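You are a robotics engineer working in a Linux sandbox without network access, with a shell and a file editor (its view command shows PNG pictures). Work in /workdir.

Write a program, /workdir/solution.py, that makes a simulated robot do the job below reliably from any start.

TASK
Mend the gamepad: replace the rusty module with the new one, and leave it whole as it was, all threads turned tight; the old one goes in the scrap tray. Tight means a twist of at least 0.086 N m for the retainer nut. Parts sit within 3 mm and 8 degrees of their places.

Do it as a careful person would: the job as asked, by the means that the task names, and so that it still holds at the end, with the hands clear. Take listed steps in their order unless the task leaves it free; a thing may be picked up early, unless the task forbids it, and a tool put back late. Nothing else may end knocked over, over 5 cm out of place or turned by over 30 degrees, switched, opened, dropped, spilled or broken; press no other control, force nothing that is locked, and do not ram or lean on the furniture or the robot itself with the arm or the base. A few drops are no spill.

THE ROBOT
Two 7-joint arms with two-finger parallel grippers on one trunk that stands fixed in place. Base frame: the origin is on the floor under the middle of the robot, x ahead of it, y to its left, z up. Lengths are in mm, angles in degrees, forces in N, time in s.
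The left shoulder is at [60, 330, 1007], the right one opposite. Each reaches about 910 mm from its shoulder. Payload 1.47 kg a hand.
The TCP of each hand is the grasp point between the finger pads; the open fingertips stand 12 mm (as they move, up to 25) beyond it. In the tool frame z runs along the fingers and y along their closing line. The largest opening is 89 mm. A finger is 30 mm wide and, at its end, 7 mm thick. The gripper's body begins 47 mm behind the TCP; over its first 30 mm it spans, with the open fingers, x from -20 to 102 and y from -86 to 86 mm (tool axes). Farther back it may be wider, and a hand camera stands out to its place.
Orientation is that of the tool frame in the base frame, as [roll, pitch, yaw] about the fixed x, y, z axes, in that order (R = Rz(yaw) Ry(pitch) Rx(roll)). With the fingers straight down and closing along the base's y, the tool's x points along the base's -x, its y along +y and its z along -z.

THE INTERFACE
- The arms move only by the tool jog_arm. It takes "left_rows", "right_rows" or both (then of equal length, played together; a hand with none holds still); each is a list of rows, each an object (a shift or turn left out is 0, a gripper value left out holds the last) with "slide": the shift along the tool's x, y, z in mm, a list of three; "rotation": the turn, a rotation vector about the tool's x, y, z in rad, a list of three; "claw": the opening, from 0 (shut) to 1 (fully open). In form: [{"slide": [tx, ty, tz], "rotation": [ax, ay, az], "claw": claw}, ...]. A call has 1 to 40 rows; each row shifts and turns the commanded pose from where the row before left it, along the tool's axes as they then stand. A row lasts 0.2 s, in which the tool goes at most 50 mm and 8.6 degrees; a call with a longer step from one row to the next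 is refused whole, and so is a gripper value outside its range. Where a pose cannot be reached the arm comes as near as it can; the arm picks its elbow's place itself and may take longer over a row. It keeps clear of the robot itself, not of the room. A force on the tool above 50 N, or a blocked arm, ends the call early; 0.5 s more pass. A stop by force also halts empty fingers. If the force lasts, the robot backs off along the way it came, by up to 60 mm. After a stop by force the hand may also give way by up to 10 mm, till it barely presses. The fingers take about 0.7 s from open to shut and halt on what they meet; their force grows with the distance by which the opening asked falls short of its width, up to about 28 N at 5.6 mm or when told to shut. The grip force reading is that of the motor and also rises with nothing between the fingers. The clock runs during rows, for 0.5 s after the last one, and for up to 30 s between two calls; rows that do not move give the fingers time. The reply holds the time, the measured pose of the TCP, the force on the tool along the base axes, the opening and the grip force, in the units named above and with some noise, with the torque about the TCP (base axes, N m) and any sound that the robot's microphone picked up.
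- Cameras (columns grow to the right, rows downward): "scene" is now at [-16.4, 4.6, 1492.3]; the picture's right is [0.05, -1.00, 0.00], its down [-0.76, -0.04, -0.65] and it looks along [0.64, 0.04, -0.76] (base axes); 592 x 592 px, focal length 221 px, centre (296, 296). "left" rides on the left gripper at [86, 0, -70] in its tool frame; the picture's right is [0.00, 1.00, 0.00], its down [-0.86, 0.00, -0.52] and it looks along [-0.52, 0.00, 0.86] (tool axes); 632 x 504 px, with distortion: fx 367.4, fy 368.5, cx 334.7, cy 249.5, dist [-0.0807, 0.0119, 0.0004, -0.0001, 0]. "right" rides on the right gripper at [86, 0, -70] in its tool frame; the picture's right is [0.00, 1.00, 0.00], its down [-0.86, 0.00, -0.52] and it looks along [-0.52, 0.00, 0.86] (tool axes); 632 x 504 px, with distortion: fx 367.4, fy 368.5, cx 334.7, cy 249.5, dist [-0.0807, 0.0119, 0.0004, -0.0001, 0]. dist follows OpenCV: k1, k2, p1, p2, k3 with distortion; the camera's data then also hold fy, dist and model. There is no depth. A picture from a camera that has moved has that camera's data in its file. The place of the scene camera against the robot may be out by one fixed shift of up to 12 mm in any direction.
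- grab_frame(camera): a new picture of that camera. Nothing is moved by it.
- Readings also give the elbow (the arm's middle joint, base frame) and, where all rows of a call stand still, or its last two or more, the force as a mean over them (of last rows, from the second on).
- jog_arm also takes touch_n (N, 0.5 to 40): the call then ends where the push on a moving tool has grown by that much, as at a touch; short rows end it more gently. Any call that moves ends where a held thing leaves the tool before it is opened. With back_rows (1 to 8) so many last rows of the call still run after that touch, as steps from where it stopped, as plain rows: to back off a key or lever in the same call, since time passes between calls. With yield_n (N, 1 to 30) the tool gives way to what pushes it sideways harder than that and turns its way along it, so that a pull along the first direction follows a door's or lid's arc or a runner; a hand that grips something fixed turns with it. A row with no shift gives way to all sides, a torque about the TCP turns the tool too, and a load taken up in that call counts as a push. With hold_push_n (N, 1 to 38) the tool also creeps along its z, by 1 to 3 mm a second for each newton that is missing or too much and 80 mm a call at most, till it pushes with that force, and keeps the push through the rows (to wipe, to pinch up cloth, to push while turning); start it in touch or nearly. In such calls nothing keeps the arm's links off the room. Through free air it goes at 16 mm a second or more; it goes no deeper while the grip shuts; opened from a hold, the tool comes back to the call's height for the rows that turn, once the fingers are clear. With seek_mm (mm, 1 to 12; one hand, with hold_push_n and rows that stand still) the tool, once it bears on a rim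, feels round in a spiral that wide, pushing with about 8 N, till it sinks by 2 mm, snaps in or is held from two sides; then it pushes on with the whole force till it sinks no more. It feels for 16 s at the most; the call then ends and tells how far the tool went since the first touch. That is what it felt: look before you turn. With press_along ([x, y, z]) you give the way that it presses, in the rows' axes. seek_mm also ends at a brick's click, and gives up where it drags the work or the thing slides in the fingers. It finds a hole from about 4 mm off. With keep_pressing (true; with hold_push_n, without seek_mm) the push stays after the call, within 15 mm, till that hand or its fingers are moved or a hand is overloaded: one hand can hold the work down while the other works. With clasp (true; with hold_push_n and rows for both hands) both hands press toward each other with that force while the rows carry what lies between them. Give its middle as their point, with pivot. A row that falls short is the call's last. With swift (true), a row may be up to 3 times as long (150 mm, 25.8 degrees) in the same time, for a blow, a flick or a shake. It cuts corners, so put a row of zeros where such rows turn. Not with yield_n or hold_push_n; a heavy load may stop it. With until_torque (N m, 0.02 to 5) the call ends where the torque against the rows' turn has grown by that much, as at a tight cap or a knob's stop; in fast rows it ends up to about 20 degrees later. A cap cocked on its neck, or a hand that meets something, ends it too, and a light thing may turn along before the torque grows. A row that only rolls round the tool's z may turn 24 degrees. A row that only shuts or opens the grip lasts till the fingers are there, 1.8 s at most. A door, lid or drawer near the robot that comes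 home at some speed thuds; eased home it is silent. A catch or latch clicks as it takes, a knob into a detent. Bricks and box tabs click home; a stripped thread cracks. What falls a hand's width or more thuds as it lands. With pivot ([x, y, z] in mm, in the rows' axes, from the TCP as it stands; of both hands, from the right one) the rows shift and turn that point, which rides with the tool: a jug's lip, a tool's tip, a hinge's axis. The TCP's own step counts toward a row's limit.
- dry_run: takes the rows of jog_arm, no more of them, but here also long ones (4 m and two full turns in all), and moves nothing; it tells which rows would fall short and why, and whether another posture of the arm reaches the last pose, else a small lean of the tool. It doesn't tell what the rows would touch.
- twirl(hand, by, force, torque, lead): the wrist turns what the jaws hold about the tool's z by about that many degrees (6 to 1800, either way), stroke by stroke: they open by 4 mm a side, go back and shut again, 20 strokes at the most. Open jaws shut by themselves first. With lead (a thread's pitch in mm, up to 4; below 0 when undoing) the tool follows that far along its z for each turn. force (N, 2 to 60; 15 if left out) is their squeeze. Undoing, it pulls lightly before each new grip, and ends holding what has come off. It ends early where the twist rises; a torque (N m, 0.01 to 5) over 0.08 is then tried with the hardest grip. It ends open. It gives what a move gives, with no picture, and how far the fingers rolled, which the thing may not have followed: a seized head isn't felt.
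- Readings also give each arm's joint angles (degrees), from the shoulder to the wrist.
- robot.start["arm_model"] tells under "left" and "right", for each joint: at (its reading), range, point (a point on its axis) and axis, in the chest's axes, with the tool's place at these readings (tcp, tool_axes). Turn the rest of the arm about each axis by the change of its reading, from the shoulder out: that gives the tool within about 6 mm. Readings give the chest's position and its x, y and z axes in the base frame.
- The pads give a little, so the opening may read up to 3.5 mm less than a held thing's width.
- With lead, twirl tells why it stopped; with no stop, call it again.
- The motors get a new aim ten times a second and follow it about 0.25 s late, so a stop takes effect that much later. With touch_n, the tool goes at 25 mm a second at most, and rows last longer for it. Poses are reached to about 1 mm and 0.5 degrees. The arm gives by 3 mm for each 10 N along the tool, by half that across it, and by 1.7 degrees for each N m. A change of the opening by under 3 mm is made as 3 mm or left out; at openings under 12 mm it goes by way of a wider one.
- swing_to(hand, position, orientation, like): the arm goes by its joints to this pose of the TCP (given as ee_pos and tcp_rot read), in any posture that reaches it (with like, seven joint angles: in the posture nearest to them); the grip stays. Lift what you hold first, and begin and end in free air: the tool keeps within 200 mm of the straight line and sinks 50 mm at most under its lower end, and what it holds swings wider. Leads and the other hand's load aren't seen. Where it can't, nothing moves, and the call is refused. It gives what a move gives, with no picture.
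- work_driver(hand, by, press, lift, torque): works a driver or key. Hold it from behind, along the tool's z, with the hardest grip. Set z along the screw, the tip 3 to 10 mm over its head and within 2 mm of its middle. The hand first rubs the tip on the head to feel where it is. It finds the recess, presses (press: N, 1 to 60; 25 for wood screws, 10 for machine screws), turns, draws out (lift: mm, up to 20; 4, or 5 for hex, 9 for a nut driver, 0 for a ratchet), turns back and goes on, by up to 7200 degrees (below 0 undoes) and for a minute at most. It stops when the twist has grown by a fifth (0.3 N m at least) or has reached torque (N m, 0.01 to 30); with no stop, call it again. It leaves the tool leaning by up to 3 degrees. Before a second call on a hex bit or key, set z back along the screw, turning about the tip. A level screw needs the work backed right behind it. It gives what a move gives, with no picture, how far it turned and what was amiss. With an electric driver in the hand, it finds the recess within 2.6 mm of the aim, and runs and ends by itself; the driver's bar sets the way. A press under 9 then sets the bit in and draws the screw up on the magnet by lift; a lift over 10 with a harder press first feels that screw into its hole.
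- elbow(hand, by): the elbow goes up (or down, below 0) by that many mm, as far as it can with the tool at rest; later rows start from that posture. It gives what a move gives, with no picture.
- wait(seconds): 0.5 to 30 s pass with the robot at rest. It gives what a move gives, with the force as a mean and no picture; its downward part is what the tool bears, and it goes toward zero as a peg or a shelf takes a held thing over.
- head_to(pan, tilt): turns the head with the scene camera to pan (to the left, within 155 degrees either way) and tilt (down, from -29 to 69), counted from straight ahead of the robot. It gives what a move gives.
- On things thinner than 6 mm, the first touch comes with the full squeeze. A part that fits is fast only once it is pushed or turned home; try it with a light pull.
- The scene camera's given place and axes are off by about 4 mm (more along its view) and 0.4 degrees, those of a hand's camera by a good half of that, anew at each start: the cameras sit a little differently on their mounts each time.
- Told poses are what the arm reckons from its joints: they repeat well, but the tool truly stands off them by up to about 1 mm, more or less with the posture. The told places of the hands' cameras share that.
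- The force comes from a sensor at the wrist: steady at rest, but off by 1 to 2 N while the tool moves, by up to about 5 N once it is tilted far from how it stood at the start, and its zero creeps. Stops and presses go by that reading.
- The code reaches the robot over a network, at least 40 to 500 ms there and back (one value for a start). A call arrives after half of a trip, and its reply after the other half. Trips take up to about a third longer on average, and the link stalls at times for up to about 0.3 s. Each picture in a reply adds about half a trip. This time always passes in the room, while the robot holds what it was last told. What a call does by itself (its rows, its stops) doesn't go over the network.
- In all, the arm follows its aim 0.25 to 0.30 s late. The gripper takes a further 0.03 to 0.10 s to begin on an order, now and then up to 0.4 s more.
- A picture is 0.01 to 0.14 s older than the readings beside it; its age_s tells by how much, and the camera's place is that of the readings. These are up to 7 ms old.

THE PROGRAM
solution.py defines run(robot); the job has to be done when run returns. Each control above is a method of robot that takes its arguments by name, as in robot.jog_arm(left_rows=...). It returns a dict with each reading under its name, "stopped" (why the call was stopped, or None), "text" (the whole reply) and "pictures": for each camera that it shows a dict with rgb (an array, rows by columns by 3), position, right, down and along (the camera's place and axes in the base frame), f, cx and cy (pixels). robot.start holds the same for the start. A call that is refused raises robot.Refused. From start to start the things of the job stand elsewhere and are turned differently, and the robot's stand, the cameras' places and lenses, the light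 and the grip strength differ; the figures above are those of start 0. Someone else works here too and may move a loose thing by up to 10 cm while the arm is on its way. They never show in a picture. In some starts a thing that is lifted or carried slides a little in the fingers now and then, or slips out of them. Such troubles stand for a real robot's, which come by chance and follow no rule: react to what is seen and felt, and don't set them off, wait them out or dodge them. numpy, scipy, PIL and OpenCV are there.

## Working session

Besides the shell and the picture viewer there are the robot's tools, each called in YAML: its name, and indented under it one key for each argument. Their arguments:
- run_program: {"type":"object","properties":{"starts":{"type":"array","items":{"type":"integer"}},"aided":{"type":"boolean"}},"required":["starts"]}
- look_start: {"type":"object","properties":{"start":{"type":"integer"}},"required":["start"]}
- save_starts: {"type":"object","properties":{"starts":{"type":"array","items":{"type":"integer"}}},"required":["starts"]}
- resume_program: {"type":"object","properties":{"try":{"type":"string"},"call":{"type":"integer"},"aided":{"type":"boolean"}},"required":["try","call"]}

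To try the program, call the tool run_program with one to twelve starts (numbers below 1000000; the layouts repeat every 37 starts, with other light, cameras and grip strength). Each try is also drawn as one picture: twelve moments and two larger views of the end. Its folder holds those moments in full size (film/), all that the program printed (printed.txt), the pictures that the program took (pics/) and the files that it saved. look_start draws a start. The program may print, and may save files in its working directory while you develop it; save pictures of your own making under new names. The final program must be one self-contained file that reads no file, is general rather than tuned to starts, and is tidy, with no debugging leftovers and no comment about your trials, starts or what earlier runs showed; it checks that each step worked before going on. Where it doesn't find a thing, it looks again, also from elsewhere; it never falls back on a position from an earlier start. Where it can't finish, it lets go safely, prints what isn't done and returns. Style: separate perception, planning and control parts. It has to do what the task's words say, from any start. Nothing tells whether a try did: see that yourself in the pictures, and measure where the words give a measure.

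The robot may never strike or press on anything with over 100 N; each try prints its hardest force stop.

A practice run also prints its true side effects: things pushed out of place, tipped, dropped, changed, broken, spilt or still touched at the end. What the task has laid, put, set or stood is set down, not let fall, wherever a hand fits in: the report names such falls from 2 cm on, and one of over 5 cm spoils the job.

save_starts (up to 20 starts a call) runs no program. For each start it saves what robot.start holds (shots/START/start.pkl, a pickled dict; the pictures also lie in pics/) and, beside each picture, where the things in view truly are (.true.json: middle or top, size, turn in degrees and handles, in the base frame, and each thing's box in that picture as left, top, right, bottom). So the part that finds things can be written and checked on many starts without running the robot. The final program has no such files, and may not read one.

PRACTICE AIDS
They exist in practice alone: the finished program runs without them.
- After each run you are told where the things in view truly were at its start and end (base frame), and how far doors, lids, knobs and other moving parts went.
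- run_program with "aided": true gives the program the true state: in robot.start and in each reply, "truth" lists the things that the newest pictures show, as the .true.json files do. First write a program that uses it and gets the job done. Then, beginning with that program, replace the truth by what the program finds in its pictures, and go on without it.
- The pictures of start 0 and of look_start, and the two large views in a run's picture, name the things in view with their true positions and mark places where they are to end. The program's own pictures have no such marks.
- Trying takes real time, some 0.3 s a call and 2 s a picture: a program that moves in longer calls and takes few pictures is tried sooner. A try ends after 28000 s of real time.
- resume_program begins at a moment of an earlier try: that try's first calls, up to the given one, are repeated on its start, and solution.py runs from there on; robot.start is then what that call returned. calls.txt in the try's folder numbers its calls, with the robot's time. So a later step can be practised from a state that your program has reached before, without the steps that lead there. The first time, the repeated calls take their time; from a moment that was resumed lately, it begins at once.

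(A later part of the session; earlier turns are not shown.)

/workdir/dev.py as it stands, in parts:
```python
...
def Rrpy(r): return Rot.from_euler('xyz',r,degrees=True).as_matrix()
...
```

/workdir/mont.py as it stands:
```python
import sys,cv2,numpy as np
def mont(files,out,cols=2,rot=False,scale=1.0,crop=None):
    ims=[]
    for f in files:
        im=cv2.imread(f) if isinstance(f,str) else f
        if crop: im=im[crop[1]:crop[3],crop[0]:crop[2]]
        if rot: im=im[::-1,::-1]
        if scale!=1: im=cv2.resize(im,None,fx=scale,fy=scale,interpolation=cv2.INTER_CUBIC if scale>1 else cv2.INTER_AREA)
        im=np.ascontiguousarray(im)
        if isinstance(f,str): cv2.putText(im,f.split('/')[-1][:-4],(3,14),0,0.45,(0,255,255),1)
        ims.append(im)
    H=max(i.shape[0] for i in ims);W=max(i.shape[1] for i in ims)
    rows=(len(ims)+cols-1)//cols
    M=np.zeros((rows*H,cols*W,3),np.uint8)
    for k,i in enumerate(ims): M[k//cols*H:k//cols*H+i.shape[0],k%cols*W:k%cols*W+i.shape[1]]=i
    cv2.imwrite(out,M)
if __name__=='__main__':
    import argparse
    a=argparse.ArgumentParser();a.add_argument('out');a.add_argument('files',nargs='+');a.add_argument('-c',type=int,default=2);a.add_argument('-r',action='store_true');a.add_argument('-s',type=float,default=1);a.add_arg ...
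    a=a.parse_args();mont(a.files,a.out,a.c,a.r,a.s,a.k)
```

run_program:
  starts: [0]
  aided: true

```text
start 0: the program ran to its end; ended at 215 s after 121 calls; force stops 0; side effects: none; picture: runs/018_start0/film.png
truly, at the start (base frame, mm): gamepad body middle [634.0, -49.0, 766.0], turned -58.0 degrees; module middle [783.0, -92.0, 750.0], turned -171.0 degrees; top shell middle [634.0, -49.0, 770.0], turned -58.0 degrees; direction cross middle [629.0, 13.0, 791.0], turned -58.0 degrees; thumb cap middle [626.0, -19.0, 795.0], turned -58.0 degrees; thumb cap middle [658.0, -70.0, 795.0], turned -58.0 degrees; scrap tray top [503.0, 95.0, 744.0], turned -124.0 degrees; scrap tray middle [503.0, 95.0, 751.0], turned -124.0 degrees; leaflet middle [727.0, 197.0, 873.0], turned -45.0 degrees
truly, at the end (base frame, mm): gamepad body middle [634.0, -49.0, 766.0], turned -58.0 degrees; top shell middle [634.0, -49.0, 770.0], turned -58.0 degrees; direction cross middle [629.0, 13.0, 791.0], turned -58.0 degrees; thumb cap middle [626.0, -19.0, 795.0], turned -58.0 degrees; thumb cap middle [658.0, -70.0, 795.0], turned -58.0 degrees; scrap tray top [503.0, 95.0, 744.0], turned -124.0 degrees; scrap tray middle [503.0, 95.0, 751.0], turned -124.0 degrees; leaflet middle [727.0, 197.0, 873.0], turned -45.0 degrees; leaflet middle [1037.0, -108.0, 873.0], turned 135.0 degrees
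x left t 5.5 p [447.2, 195.9, 1053.5] r [-179.5, 1.3, 100.7] F [0.7, -0.1, 0.0] M [0.02, 0.11, -0.01] w 88.8 gf 0.2 stop  ["left hand out of reach, approached as far as the arm can: row 1 (row 1: the arm would meet the robot's body; short by 15.0 mm and 6.0 degrees)"]
grip right t 8.5 p [479.6, -170.8, 950.4] r [180.0, 0.0, -180.0] F [0.1, -0.3, 0.3] M [0.04, 0.01, 0.0] w 0.0 gf 22.3 stop  []
grip right t 10.1 p [479.6, -170.8, 950.4] r [180.0, 0.0, -180.0] F [-0.2, -0.2, 0.3] M [0.02, -0.03, 0.0] w 30.0 gf 0.1 stop  []
grip right t 11.7 p [479.6, -170.8, 950.4] r [180.0, 0.0, -180.0] F [0.0, -0.1, 0.1] M [0.01, 0.0, 0.0] w 88.4 gf 0.0 stop  []
grip right t 16.6 p [480.1, -169.5, 950.1] r [180.0, 0.0, 90.1] F [0.0, 0.2, 0.1] M [-0.03, 0.0, 0.01] w 0.0 gf 20.7 stop  []
grip right t 18.1 p [480.1, -169.5, 950.1] r [180.0, 0.0, 90.1] F [-0.1, 0.0, 0.3] M [-0.01, -0.02, 0.01] w 30.0 gf 0.0 stop  []
grip right t 19.7 p [480.1, -169.5, 950.0] r [180.0, 0.0, 90.1] F [0.0, 0.2, 0.0] M [-0.03, -0.01, 0.0] w 88.4 gf 0.1 stop  []
down right t 70.5 p [561.0, -130.4, 764.8] r [180.0, 0.1, -20.0] F [-0.4, 0.2, -0.1] M [-0.04, -0.07, 0.0] w 0.0 gf 19.9 stop  row 11 (right hand): the force on the tool change []
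down right t 98.8 p [720.3, -200.0, 765.1] r [-179.8, 0.3, -89.9] F [-0.8, 0.4, 1.3] M [-0.07, -0.04, -0.02] w 0.0 gf 20.2 stop  row 9 (right hand): the force on the tool changed []
down right t 128.8 p [439.8, -0.1, 764.6] r [180.0, 0.0, 90.1] F [0.0, 0.2, 0.6] M [-0.03, 0.0, 0.0] w 0.0 gf 20.4 stop  row 11 (right hand): the force on the tool change []
down left t 165.3 p [541.2, -123.5, 758.5] r [130.0, -0.2, 70.0] F [-0.7, -0.8, 0.5] M [0.04, -0.04, 0.11] w 0.0 gf 22.8 stop  row 22 (left hand): the force on the tool changed []
down left t 195.3 p [663.6, -156.6, 849.0] r [167.7, 48.9, 144.1] F [-0.5, -0.6, 0.1] M [0.05, -0.02, 0.1] w 0.0 gf 23.0 stop  []
```

```bash
cd /workdir; ls -la --time-style=full-iso runs/018_start0/ | head; cat > kin.py <<'E'
import numpy as np
from scipy.spatial.transform import Rotation as Rot
class Kin:
    def __init__(s,m,chest=(0,0,1007.)):
        s.q0=np.radians(m['at']); s.P=np.array(m['point'])+chest; s.A=np.array(m['axis']); s.A/=np.linalg.norm(s.A,axis=1)[:,None]
        s.t=np.array(m['tcp'])+chest; s.R=np.array(m['tool_axes']).T; s.lim=np.radians(m['range'])
    def fk(s,q):
        R=np.eye(3);t=np.zeros(3);P=[];A=[]
        for i in range(7):
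            p=R@s.P[i]+t;a=R@s.A[i];P.append(p);A.append(a)
            D=Rot.from_rotvec(a*(q[i]-s.q0[i])).as_matrix(); R=D@R; t=D@(t-p)+p
        P=np.array(P);A=np.array(A);tcp=R@s.t+t
        return tcp,R@s.R,np.r_[np.cross(A,tcp-P).T,A.T],P
E
python3 - <<'E'
import pickle,numpy as np
from dev import *; from kin import *
np.set_printoptions(precision=2,suppress=True,linewidth=200)
log,am=pickle.load(open('runs/018_start0/exp1.pkl','rb'))
K={h:Kin(am[h]) for h in am}
for l in log:
    if l['tag'] in('free','zero','x','y','z','zslow'):
        print(l['tag'],l['rows'][0] if l['rows'] else '',l['ee_pos'],l['tcp_rot'])
for l in log:
    if l['tag'] in('base','press') :
        if l['tag']=='base':
            p0=np.array(l['ee_pos']);R=Rrpy(l['tcp_rot']);c=p0.copy();print(l['h'],l['joint angles'],K[l['h']].fk(np.radians(l['joint angles']))[0]-p0)
        else:
            c=c+R@np.sum([r.get('slide',[0,0,0]) for r in l['rows']],0)
            print('  ',np.array(l['ee_pos'])-p0,np.array(l['ee_pos'])-c,l['mean force'],l['moment'])
E
```

```text
total 1432
drwxr-xr-x  4 agent agent    4096 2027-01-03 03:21:44.422956553 +0000 .
drwxr-xr-x 18 agent agent    4096 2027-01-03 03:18:48.070950108 +0000 ..
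-rw-r--r--  1 agent agent    2245 1970-01-01 00:00:00.000000000 +0000 calls.txt
-rw-r--r--  1 agent agent   26445 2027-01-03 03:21:35.479512120 +0000 exp1.pkl
drwxr-xr-x  2 agent agent    4096 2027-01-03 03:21:44.394956552 +0000 film
-rw-r--r--  1 agent agent 1406072 1970-01-01 00:00:00.000000000 +0000 film.png
drwxr-xr-x  2 agent agent    4096 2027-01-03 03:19:06.300377862 +0000 pics
-rw-r--r--  1 agent agent    1881 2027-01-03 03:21:19.570955645 +0000 printed.txt
-rw-r--r--  1 agent agent    2041 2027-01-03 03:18:48.077889328 +0000 solution.py
free  [600.6, -169.9, 830.0] [179.9, -0.1, -19.9]
zero {} [599.5, -169.6, 828.9] [179.9, -0.1, -20.0]
zero {} [599.5, -169.6, 828.9] [179.9, -0.1, -20.0]
zero {} [599.5, -169.6, 828.9] [179.9, -0.1, -20.0]
x {'slide': [0.3, 0, 0]} [600.7, -169.4, 829.1] [179.9, -0.1, -20.0]
x {'slide': [0.3, 0, 0]} [600.6, -169.4, 829.1] [179.9, -0.1, -20.0]
x {'slide': [0.3, 0, 0]} [600.6, -169.4, 829.1] [179.9, -0.1, -20.0]
x {'slide': [0.3, 0, 0]} [600.7, -170.6, 829.0] [179.9, -0.1, -20.0]
x {'slide': [-0.3, 0, 0]} [600.7, -170.4, 829.1] [179.9, -0.1, -20.0]
x {'slide': [-0.3, 0, 0]} [600.7, -170.4, 829.0] [179.9, -0.1, -20.0]
x {'slide': [-0.3, 0, 0]} [600.7, -170.4, 829.0] [179.9, -0.1, -20.0]
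x {'slide': [-0.3, 0, 0]} [599.6, -169.9, 828.8] [179.9, -0.1, -20.0]
x {'slide': [1, 0, 0]} [600.7, -169.8, 829.2] [179.9, -0.1, -20.0]
x {'slide': [1, 0, 0]} [601.9, -170.7, 829.3] [179.9, -0.1, -20.0]
x {'slide': [-1, 0, 0]} [600.8, -169.6, 829.6] [179.9, -0.1, -20.0]
x {'slide': [-1, 0, 0]} [599.7, -169.8, 829.3] [179.9, -0.1, -20.0]
y {'slide': [0, 0.3, 0]} [599.7, -169.8, 829.3] [179.9, -0.1, -20.0]
y {'slide': [0, 0.3, 0]} [599.7, -169.8, 829.3] [179.9, -0.1, -20.0]
y {'slide': [0, 0.3, 0]} [599.9, -171.0, 829.4] [179.9, -0.1, -20.0]
y {'slide': [0, -0.3, 0]} [599.9, -170.9, 829.4] [179.9, -0.1, -20.0]
y {'slide': [0, -0.3, 0]} [599.7, -169.7, 829.4] [179.9, -0.1, -20.0]
y {'slide': [0, -0.3, 0]} [599.7, -169.8, 829.4] [179.9, -0.1, -20.0]
z {'slide': [0, 0, 1]} [599.9, -169.6, 825.0] [179.9, -0.1, -20.0]
z {'slide': [0, 0, 1]} [600.1, -169.6, 821.1] [179.9, -0.1, -20.0]
z {'slide': [0, 0, 1]} [600.1, -169.9, 817.0] [179.9, -0.1, -20.0]
z {'slide': [0, 0, 1]} [600.0, -169.8, 813.6] [179.9, -0.1, -20.0]
z {'slide': [0, 0, 1]} [600.2, -169.4, 809.1] [179.9, -0.1, -20.0]
z {'slide': [0, 0, 1]} [600.2, -169.3, 805.9] [179.9, -0.1, -20.0]
zslow {'slide': [0, 0, 0.4]} [600.0, -169.3, 801.7] [179.9, -0.1, -20.0]
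zslow {'slide': [0, 0, 0.4]} [599.7, -169.7, 797.2] [179.9, -0.1, -20.0]
zslow {'slide': [0, 0, 0.4]} [600.2, -169.6, 793.8] [179.9, -0.1, -20.0]
right [59.0, 38.5, -40.7, 110.2, 35.4, 44.6, 18.2] [-0.   -0.82 -0.04]
   [-0.2 -0.1  0. ] [-0.2 -0.1  3. ] [-2.75, -0.76, 6.32] [-0.04, -0.05, -0.01]
   [-0.2 -0.1  0. ] [-0.19 -0.1   7.  ] [-6.97, -1.93, 14.52] [-0.12, 0.04, 0.0]
   [-0.3 -0.1  0. ] [ 1.72 -0.11 12.  ] [-7.45, -2.57, 22.83] [-0.09, 0.14, 0.03]
   [-0.3 -0.2  0. ] [ 4.72 -0.21 11.99] [-0.44, -2.57, 19.97] [-0.03, 0.19, 0.05]
   [-0.4 -0.3  0. ] [ 4.62  2.69 11.99] [0.15, 1.0, 19.37] [0.04, 0.18, -0.05]
   [-0.3 -0.2  0. ] [ 4.72 -1.21 11.99] [-0.35, -3.7, 20.04] [-0.04, 0.18, 0.09]
   [-0.3 -0.2 -0.1] [ 4.73 -1.21 16.89] [-5.63, -5.24, 30.3] [-0.12, 0.33, 0.1]
   [-0.3 -0.1 -0.1] [ 1.73 -1.11 16.9 ] [-12.2, -6.35, 33.45] [-0.17, 0.35, 0.11]
   [-0.8  0.6  0. ] [-0.8  0.6  0. ] [0.07, -0.15, 1.0] [-0.02, 0.02, 0.0]
right [37.9, 64.8, -47.2, 67.1, 46.8, 66.3, 80.1] [-0.24 -0.48 -0.54]
   [0.1 0.  0. ] [ 0.09 -0.02  3.  ] [-2.55, 0.1, 5.33] [-0.09, 0.07, -0.04]
   [ 0.1  0.1 -0.1] [0.08 0.06 6.9 ] [-6.28, -0.15, 11.34] [-0.17, 0.13, -0.09]
   [ 0.   0.1 -0.1] [ 1.96  0.04 11.91] [-5.18, -0.03, 17.21] [-0.2, 0.13, -0.08]
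   [-0.2  0.1 -0.1] [ 4.76  0.05 11.92] [2.44, 0.55, 14.02] [-0.1, -0.01, -0.03]
   [-0.2  0.  -0.1] [ 4.75  2.95 11.93] [2.34, 3.27, 13.88] [-0.11, -0.02, -0.04]
   [-0.2  0.1 -0.1] [ 4.76 -0.95 11.91] [2.36, -0.57, 14.03] [-0.12, -0.02, 0.07]
   [-0.2  0.1 -0.1] [ 4.74 -0.98 16.91] [-2.25, -1.07, 21.6] [-0.09, 0.13, 0.06]
   [ 0.   0.1 -0.1] [ 1.94 -0.99 16.9 ] [-10.15, -2.0, 24.7] [-0.09, 0.27, 0.04]
   [0.1 0.  0. ] [0.1 0.  0. ] [0.05, 0.4, 0.95] [-0.02, 0.01, 0.0]
right [63.5, 26.9, -22.8, 120.5, 17.4, 35.7, -61.4] [ 0.75 -0.67  0.06]
   [0.1 0.1 0. ] [0.1 0.1 3. ] [-2.33, -2.03, 6.96] [-0.03, 0.09, 0.02]
   [0.1 0.1 0. ] [0.1 0.1 7. ] [-5.6, -4.82, 15.56] [-0.12, 0.16, 0.03]
   [ 0.   0.1 -0.1] [ 2.   0.1 11.9] [-6.27, -7.28, 24.51] [-0.27, 0.18, 0.07]
   [-0.1  0.  -0.1] [ 4.9   0.01 11.9 ] [-1.04, -5.75, 21.94] [-0.28, 0.12, 0.15]
   [-0.2  0.   0. ] [ 4.79  3.01 12.  ] [0.11, -1.0, 19.91] [-0.24, 0.05, 0.04]
   [-0.1  0.1 -0.1] [ 4.9  -0.89 11.9 ] [-1.21, -7.27, 22.56] [-0.26, 0.08, 0.16]
   [-0.1  0.1 -0.1] [ 4.9  -0.89 16.9 ] [-5.36, -10.75, 33.32] [-0.32, 0.2, 0.15]
   [ 0.1  0.1 -0.1] [ 2.1 -0.9 16.9] [-10.45, -12.27, 35.99] [-0.33, 0.31, 0.08]
   [0.1 0.1 0. ] [0.1 0.1 0. ] [0.29, 0.0, 0.88] [-0.04, 0.03, 0.0]
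left [174.4, -67.8, -117.3, 108.5, -134.3, 58.5, -163.6] [0.92 0.45 0.08]
   [ 0.   0.  -0.1] [-0.   -0.01  2.9 ] [-0.93, 0.94, 4.85] [0.06, -0.08, 0.12]
   [-0.1  0.  -0.1] [-0.11 -0.02  6.9 ] [-4.01, 4.66, 11.64] [0.14, -0.02, 0.12]
   [-0.1  0.  -0.1] [ 1.89 -0.04 11.9 ] [-3.21, 6.68, 18.54] [0.16, -0.08, 0.15]
   [-0.2  0.1 -0.2] [ 4.79  0.06 11.81] [1.85, 2.43, 16.47] [0.05, -0.16, 0.1]
   [-0.2 -0.1 -0.1] [ 4.79  2.86 11.92] [-0.69, 8.83, 18.96] [0.16, -0.14, 0.08]
   [-0.2  0.1 -0.2] [ 4.79 -0.94 11.8 ] [2.58, 0.39, 15.63] [0.0, -0.2, 0.16]
   [-0.3  0.1 -0.2] [ 4.68 -0.96 16.8 ] [0.4, 4.03, 23.69] [0.06, -0.2, 0.16]
   [-0.3  0.  -0.2] [ 1.68 -1.06 16.8 ] [-4.8, 8.71, 27.36] [0.15, -0.09, 0.19]
   [ 0.1 -0.1  0. ] [ 0.1 -0.1  0. ] [-0.51, -0.25, 2.29] [-0.01, -0.11, 0.09]
left [175.0, -91.6, -91.1, 84.5, -137.7, 66.4, -120.1] [ 0.13  0.31 -0.01]
   [ 0.4  1.5 -2.8] [0.23 1.11 0.17] [-0.4, -0.41, -0.21] [0.02, -0.03, 0.07]
   [ 0.3  1.5 -6.9] [-0.09  0.6   0.03] [-0.71, -0.46, -0.46] [0.01, -0.1, 0.09]
   [ -1.5   2.2 -12.2] [-0.18  0.42 -0.24] [-0.54, -0.6, 0.2] [0.05, 0.0, 0.1]
   [ -3.6   3.1 -12.1] [ 0.69  0.97 -0.02] [-0.65, -0.74, -0.02] [0.05, -0.03, 0.1]
   [ -4.5  -0.2 -12.1] [0.12 0.63 0.39] [-0.96, -0.53, -0.68] [0.0, -0.15, 0.1]
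   [ -3.7   4.2 -12.3] [ 0.48  1.09 -0.35] [-0.61, -0.55, -0.49] [-0.01, -0.11, 0.06]
   [ -3.7   4.3 -17.4] [ 0.2   0.54 -0.5 ] [-0.7, -0.61, -0.36] [0.02, -0.09, 0.09]
   [ -0.3   4.6 -17.3] [ 0.63  1.19 -0.52] [-0.39, -0.58, -0.36] [0.02, -0.06, 0.09]
   [-0.1  1.1 -0.6] [-0.1  1.1 -0.6] [-0.94, -0.72, -0.14] [0.05, -0.06, 0.11]
```

```bash
cd /workdir; python3 - <<'E'
import pickle,numpy as np
from dev import *; from kin import *
from scipy.optimize import nnls
np.set_printoptions(precision=2,suppress=True,linewidth=200)
log,am=pickle.load(open('runs/018_start0/exp1.pkl','rb'))
K={h:Kin(am[h]) for h in am}
A=[];y=[];n=0
for l in log:
    if l['tag']=='base':
        n+=1;p0=np.array(l['ee_pos']);R=Rrpy(l['tcp_rot']);c=p0.copy();f0=np.array(l['mean force']);m0=np.array(l['moment'])
    elif l['tag']=='press' and n<5:
        c=c+R@np.sum([r.get('slide',[0,0,0]) for r in l['rows']],0)
        d=np.array(l['ee_pos'])-c; f=np.array(l['mean force'])-(f0 if n==4 else 0); m=np.array(l['moment'])-(m0 if n==4 else 0)
        J=K[l['h']].fk(np.radians(l['joint angles']))[2]
        tau=J.T@np.r_[f,m*1000]
        A.append(J[:3]*tau);y.append(d)
A=np.concatenate(A);y=np.concatenate(y)
c,r=nnls(A,y);print('k Nm/rad',1/c/1000,'rms',r/np.sqrt(len(y)))
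B=np.c_[A[:,:2].sum(1),A[:,2:5].sum(1),A[:,5:].sum(1)]
c,r=nnls(B,y);print('k Nm/rad',1/c/1000,'rms',r/np.sqrt(len(y)))
print((B@c-y).reshape(-1,3)[:9])
for l in log:
    if l['tag'] in('free','zero','x'): print(l['joint angles'])
print(K['right'].P, K['right'].t)
E
P=runs/018_start0/pics; python3 mont.py v/a.png $(ls $P/*_left.png | tail -6) -c 3 -r -s .8
```

```text
k Nm/rad [951.76 456.01 662.74    inf    inf 348.86    inf] rms 1.8063969925853207
k Nm/rad [581.09 836.05    inf] rms 2.3852450851636835
[[ 1.25  0.8  -0.87]
 [ 2.31  1.6  -2.46]
 [ 2.71  2.47 -3.76]
 [ 1.27  1.14 -3.04]
 [ 0.93  1.22 -2.51]
 [ 1.47  1.15 -3.17]
 [ 2.8   2.12 -5.07]
 [ 4.6   2.46 -5.72]
 [ 1.12 -0.6   0.45]]
[55.7, 36.2, -46.0, 102.9, 31.3, 54.4, 16.3]
[55.8, 36.1, -45.9, 103.2, 31.3, 54.2, 16.3]
[55.8, 36.2, -45.9, 103.2, 31.3, 54.2, 16.3]
[55.8, 36.2, -45.9, 103.2, 31.3, 54.2, 16.3]
[55.6, 36.3, -45.8, 102.9, 31.4, 54.4, 16.3]
[55.6, 36.3, -45.9, 102.9, 31.3, 54.3, 16.3]
[55.6, 36.3, -45.9, 102.9, 31.3, 54.3, 16.3]
[55.5, 36.3, -45.9, 103.0, 31.3, 54.3, 16.2]
[55.5, 36.3, -45.9, 103.0, 31.3, 54.3, 16.2]
[55.5, 36.3, -45.9, 103.0, 31.3, 54.3, 16.2]
[55.5, 36.3, -45.9, 103.0, 31.3, 54.3, 16.2]
[55.7, 36.1, -45.9, 103.2, 31.3, 54.2, 16.3]
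[55.5, 36.3, -45.8, 102.9, 31.3, 54.4, 16.3]
[55.3, 36.4, -45.8, 102.7, 31.3, 54.5, 16.2]
[55.5, 36.3, -45.8, 102.9, 31.3, 54.4, 16.4]
[55.7, 36.1, -45.9, 103.2, 31.2, 54.2, 16.4]
[[  60.  -330.  1007. ]
 [  60.  -330.  1007. ]
 [  23.4 -413.1 1285.6]
 [  68.4 -389.5 1298.5]
 [ 368.6 -208.5 1276.4]
 [ 368.6 -208.5 1276.4]
 [ 431.9 -166.5 1179.5]] [ 432.  -166.3 1029.7]<stdin>:18: RuntimeWarning: divide by zero encountered in divide
<stdin>:20: RuntimeWarning: divide by zero encountered in divide
```

View /workdir/v/a.png

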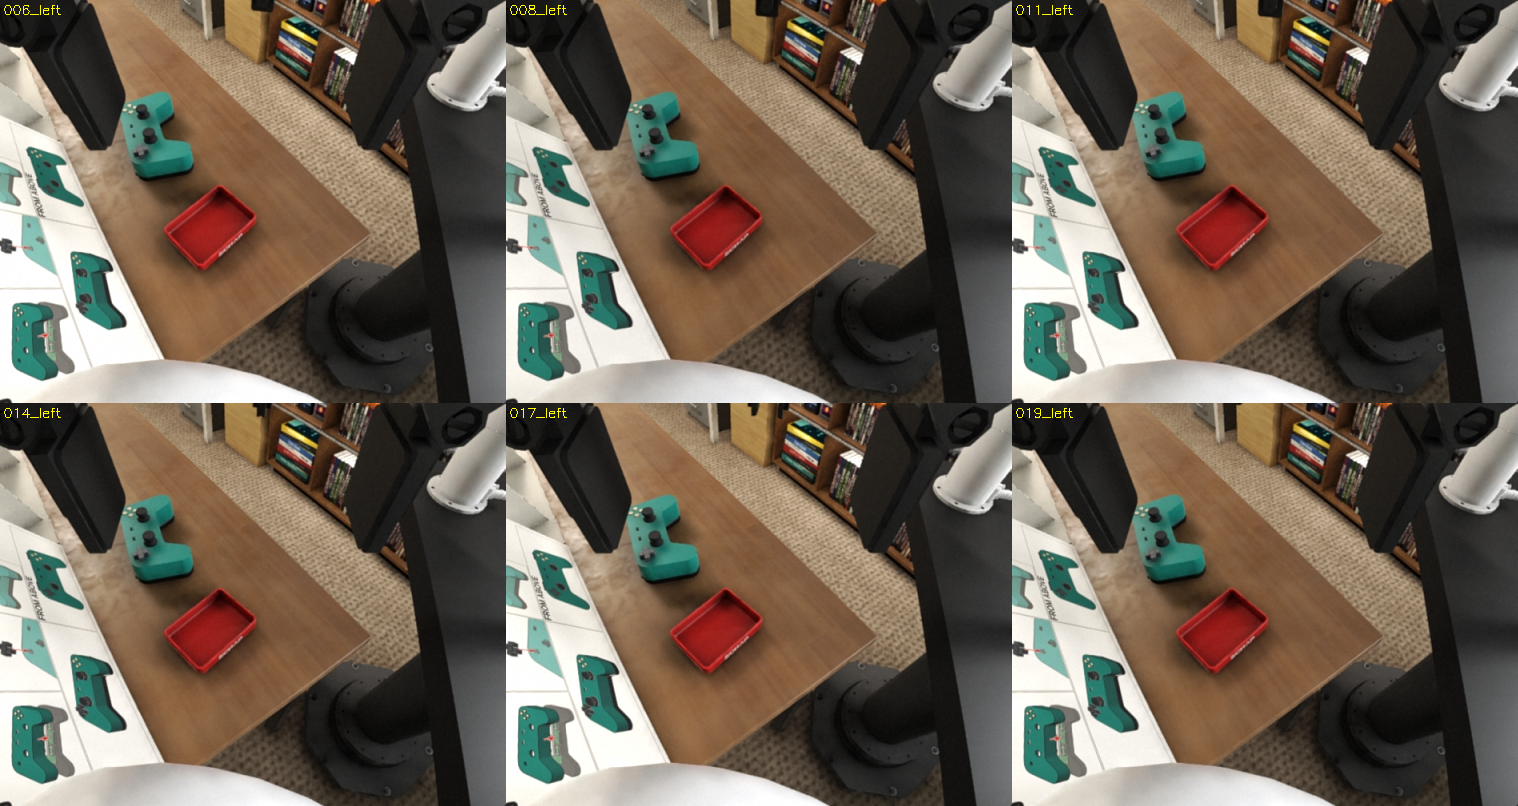

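```bash
cd /workdir && ls && cat dev.py && cat kin.py && cat mont.py && cat lay.py && ls runs
```

```text
__pycache__
dev.py
kin.py
lay.py
mont.py
pics
runs
shots
solution.py
start0
v
import numpy as np, cv2, json
from scipy.spatial.transform import Rotation as Rot
def Rrpy(r): return Rot.from_euler('xyz',r,degrees=True).as_matrix()
def rpy(R): return Rot.from_matrix(R).as_euler('xyz',degrees=True).tolist()
def Rz(a): return Rot.from_euler('z',a,degrees=True).as_matrix()
def Ry(a): return Rot.from_euler('y',a,degrees=True).as_matrix()
def Rx(a): return Rot.from_euler('x',a,degrees=True).as_matrix()
DOWN=np.diag([-1.,1,-1])
CAMP=np.array([86.,0,-70])
CAMR=np.array([[0,1,0],[-0.8555,0,-0.5178],[-0.5178,0,0.8555]]).T  # columns right, down, along
class Bot:
    def __init__(s,robot):
        s.r=robot; s.last=robot.start; s.n=0
    def pose(s,h):
        return np.array(s.last[h+'_ee_pos'],float),Rrpy(s.last[h+'_tcp_rot'])
    def rows(s,h,p,R,step=40,ang=8,claw=None):
        p0,R0=s.pose(h)
        rv=Rot.from_matrix(R0.T@R).as_rotvec()
        n=int(max(1,np.ceil(np.linalg.norm(p-p0)/step),np.ceil(np.degrees(np.linalg.norm(rv))/ang)))
        out=[];Rc=R0
        for i in range(n):
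            row={'slide':(Rc.T@(p-p0)/n).tolist(),'rotation':(rv/n).tolist()}
            if claw is not None: row['claw']=claw
            out.append(row); Rc=Rc@Rot.from_rotvec(rv/n).as_matrix()
        return out
    def jog(s,h,rows,**k):
        s.last=s.r.jog_arm(**{h+'_rows':rows},**k); return s.last
    def move(s,h,p,R,step=40,ang=8,claw=None,**k):
        rows=s.rows(h,np.array(p,float),R,step,ang,claw)
        for i in range(0,len(rows),40):
            s.jog(h,rows[i:i+40],**k)
            if s.last['stopped']: break
        s.say(h,'move')
        return s.last
    def say(s,h,tag):
        l=s.last
        if tag=='move' and not l['stopped'] and 'heard' not in l['text'] and np.linalg.norm(l[h+'_wrist_force'])<3: return
        print(tag,h,'t',l['t'],'p',l[h+'_ee_pos'],'r',l[h+'_tcp_rot'],'F',l[h+'_wrist_force'],'M',l[h+'_moment'],'w',l[h+'_width'],'gf',l[h+'_gripper_force'],'stop',(l['stopped'] or '')[10:60], [x for x in l['text'].split('\n') if not x.startswith(('stopped in','left_','right_','t:','chest','head','left joints','right joints'))])
    def grip(s,h,mm):
        s.jog(h,[{'claw':float(np.clip(mm/89.,0,1))}]); s.say(h,'grip')
    def pic(s,c):
        r=s.r.grab_frame(camera=c); return r
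    def look(s,h,campos,target,up=(0,0,1)):
        a=np.array(target,float)-campos;a/=np.linalg.norm(a)
        d=np.array(up,float);d=d-a*(d@a);d/=np.linalg.norm(d)
        r=np.cross(d,a)
        R=np.c_[r,d,a]@CAMR.T
        R=Rot.from_matrix(R).as_matrix()
        return np.array(campos,float)-R@CAMP,R
def tool(yaw): return Rz(yaw)@DOWN   # yaw: direction in which the camera looks
def truth(r,name):
    return [t for t in r['truth'] if t['name']==name and 'centre' in t]
def down(b,h,mm,n,step=2.0,**k):
    m=int(np.ceil(abs(mm)/step)); p,R=b.pose(h)
    b.jog(h,[{'slide':(R.T@np.array([0,0,-mm/m])).tolist()}]*m,touch_n=n,**k); b.say(h,'down')
def rest(b,h,s=0.5):
    b.last=b.r.wait(seconds=s); b.say(h,'rest')
PAD=np.array([634,-49,0.]); PY=-58
def W(x,y,z): return PAD+Rz(PY)@np.array([x,y,z])
def tell(r,*names):
    for t in r['truth']:
        if 'centre' in t and t['name'] not in ('leaflet','scrap tray') and (not names or t['name'] in names):
            l=Rz(-PY)@(np.array(t['centre'])-PAD); print('   ',t['name'],t['centre'],'local',l.round(1).tolist(),t['size'],t['yaw'],t['tilt'],t['foot_top_z'])

def lean(az,tilt,roll=0):
    """tool whose wrist lies toward azimuth az, tilt from the vertical; roll 0: camera underneath"""
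    return Rz(az+180)@Ry(-tilt)@DOWN@Rz(roll)
def both(b,tag):
    b.say('left',tag); b.say('right',tag)

def hold(b,x,y,z,az,tilt=45,n=30,roll=0):
    RL=lean(az,tilt,roll)
    L=W(x,y,z)-RL@np.array([15*np.cos(np.radians(roll)),-5.5*np.sin(np.radians(roll)),25.])
    b.move('left',L+[0,0,40],RL,claw=0); print(b.last['left_joint angles'])
    b.move('left',L+[0,0,8],RL)
    down(b,'left',25,5,1.5)
    b.jog('left',[{}]*5,hold_push_n=n,keep_pressing=True,press_along=(RL.T@np.array([-.33,.18,-.93])).tolist()); b.say('left','press')
def pull(b,h,n=14):
    p0,R0=b.pose(h); 
    for i in range(n):
        b.jog(h,[{'slide':[0,0,-1.5]}]*2); l=b.last
        print('  pull',l[h+'_ee_pos'],l[h+'_wrist_force'],l['left_ee_pos'],l['left_wrist_force'],l['stopped'], 'heard' in l['text'])
        if 'heard' in l['text'] or l[h+'_ee_pos'][2]>p0[2]+10: break
def park(b,h,xy,ztcp,R,w=36):
    p,R0=b.pose(h); b.move(h,[p[0],p[1],max(p[2],880)],R0)
    b.move(h,[xy[0],xy[1],880],R); b.move(h,[xy[0],xy[1],ztcp+6],R); down(b,h,15,2,1); b.grip(h,w); b.move(h,[xy[0],xy[1],860],R)
def stroke(b,h,deg,w_open,dz=0,**k):
    n=int(np.ceil(abs(deg)/23)); a=np.radians(deg)/n
    b.jog(h,[{'claw':0}]+[{'rotation':[0,0,a],'slide':[0,0,dz/n]}]*n+[{}],**k)
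def back(b,h,deg,w_open):
    n=int(np.ceil(abs(deg)/23)); a=np.radians(deg)/n
    b.jog(h,[{'claw':w_open/89}]+[{'rotation':[0,0,-a]}]*n)
import numpy as np
from scipy.spatial.transform import Rotation as Rot
class Kin:
    def __init__(s,m,chest=(0,0,1007.)):
        s.q0=np.radians(m['at']); s.P=np.array(m['point'])+chest; s.A=np.array(m['axis']); s.A/=np.linalg.norm(s.A,axis=1)[:,None]
        s.t=np.array(m['tcp'])+chest; s.R=np.array(m['tool_axes']).T; s.lim=np.radians(m['range'])
    def fk(s,q):
        R=np.eye(3);t=np.zeros(3);P=[];A=[]
        for i in range(7):
            p=R@s.P[i]+t;a=R@s.A[i];P.append(p);A.append(a)
            D=Rot.from_rotvec(a*(q[i]-s.q0[i])).as_matrix(); R=D@R; t=D@(t-p)+p
        P=np.array(P);A=np.array(A);tcp=R@s.t+t
        return tcp,R@s.R,np.r_[np.cross(A,tcp-P).T,A.T],P
import sys,cv2,numpy as np
def mont(files,out,cols=2,rot=False,scale=1.0,crop=None):
    ims=[]
    for f in files:
        im=cv2.imread(f) if isinstance(f,str) else f
        if crop: im=im[crop[1]:crop[3],crop[0]:crop[2]]
        if rot: im=im[::-1,::-1]
        if scale!=1: im=cv2.resize(im,None,fx=scale,fy=scale,interpolation=cv2.INTER_CUBIC if scale>1 else cv2.INTER_AREA)
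        im=np.ascontiguousarray(im)
        if isinstance(f,str): cv2.putText(im,f.split('/')[-1][:-4],(3,14),0,0.45,(0,255,255),1)
        ims.append(im)
    H=max(i.shape[0] for i in ims);W=max(i.shape[1] for i in ims)
    rows=(len(ims)+cols-1)//cols
    M=np.zeros((rows*H,cols*W,3),np.uint8)
    for k,i in enumerate(ims): M[k//cols*H:k//cols*H+i.shape[0],k%cols*W:k%cols*W+i.shape[1]]=i
    cv2.imwrite(out,M)
if __name__=='__main__':
    import argparse
    a=argparse.ArgumentParser();a.add_argument('out');a.add_argument('files',nargs='+');a.add_argument('-c',type=int,default=2);a.add_argument('-r',action='store_true');a.add_argument('-s',type=float,default=1);a.add_argument('-k',type=int,nargs=4)
    a=a.parse_args();mont(a.files,a.out,a.c,a.r,a.s,a.k)
import json,glob,pickle
for s in range(37):
    T={}
    for f in glob.glob(f'shots/{s}/pics/*.true.json'):
        for t in json.load(open(f))['things']:
            if 'centre' in t: T.setdefault(t['name'],set()).add((tuple(t['centre']),t['yaw'],t['tilt']))
    d=pickle.load(open(f'shots/{s}/start.pkl','rb'))
    print(s, ' | '.join(f"{k}:{[ (tuple(int(a) for a in c),int(y),tl) for c,y,tl in v]}" for k,v in sorted(T.items()) if k not in('top shell','direction cross','thumb cap')))
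002_start1
004_start0
005_start0
006_start0
007_start0
008_start0
009_start0
010_start0
011_start0
012_start0
013_start0
014_start0
015_start0
016_start0
017_start0
018_start0
```

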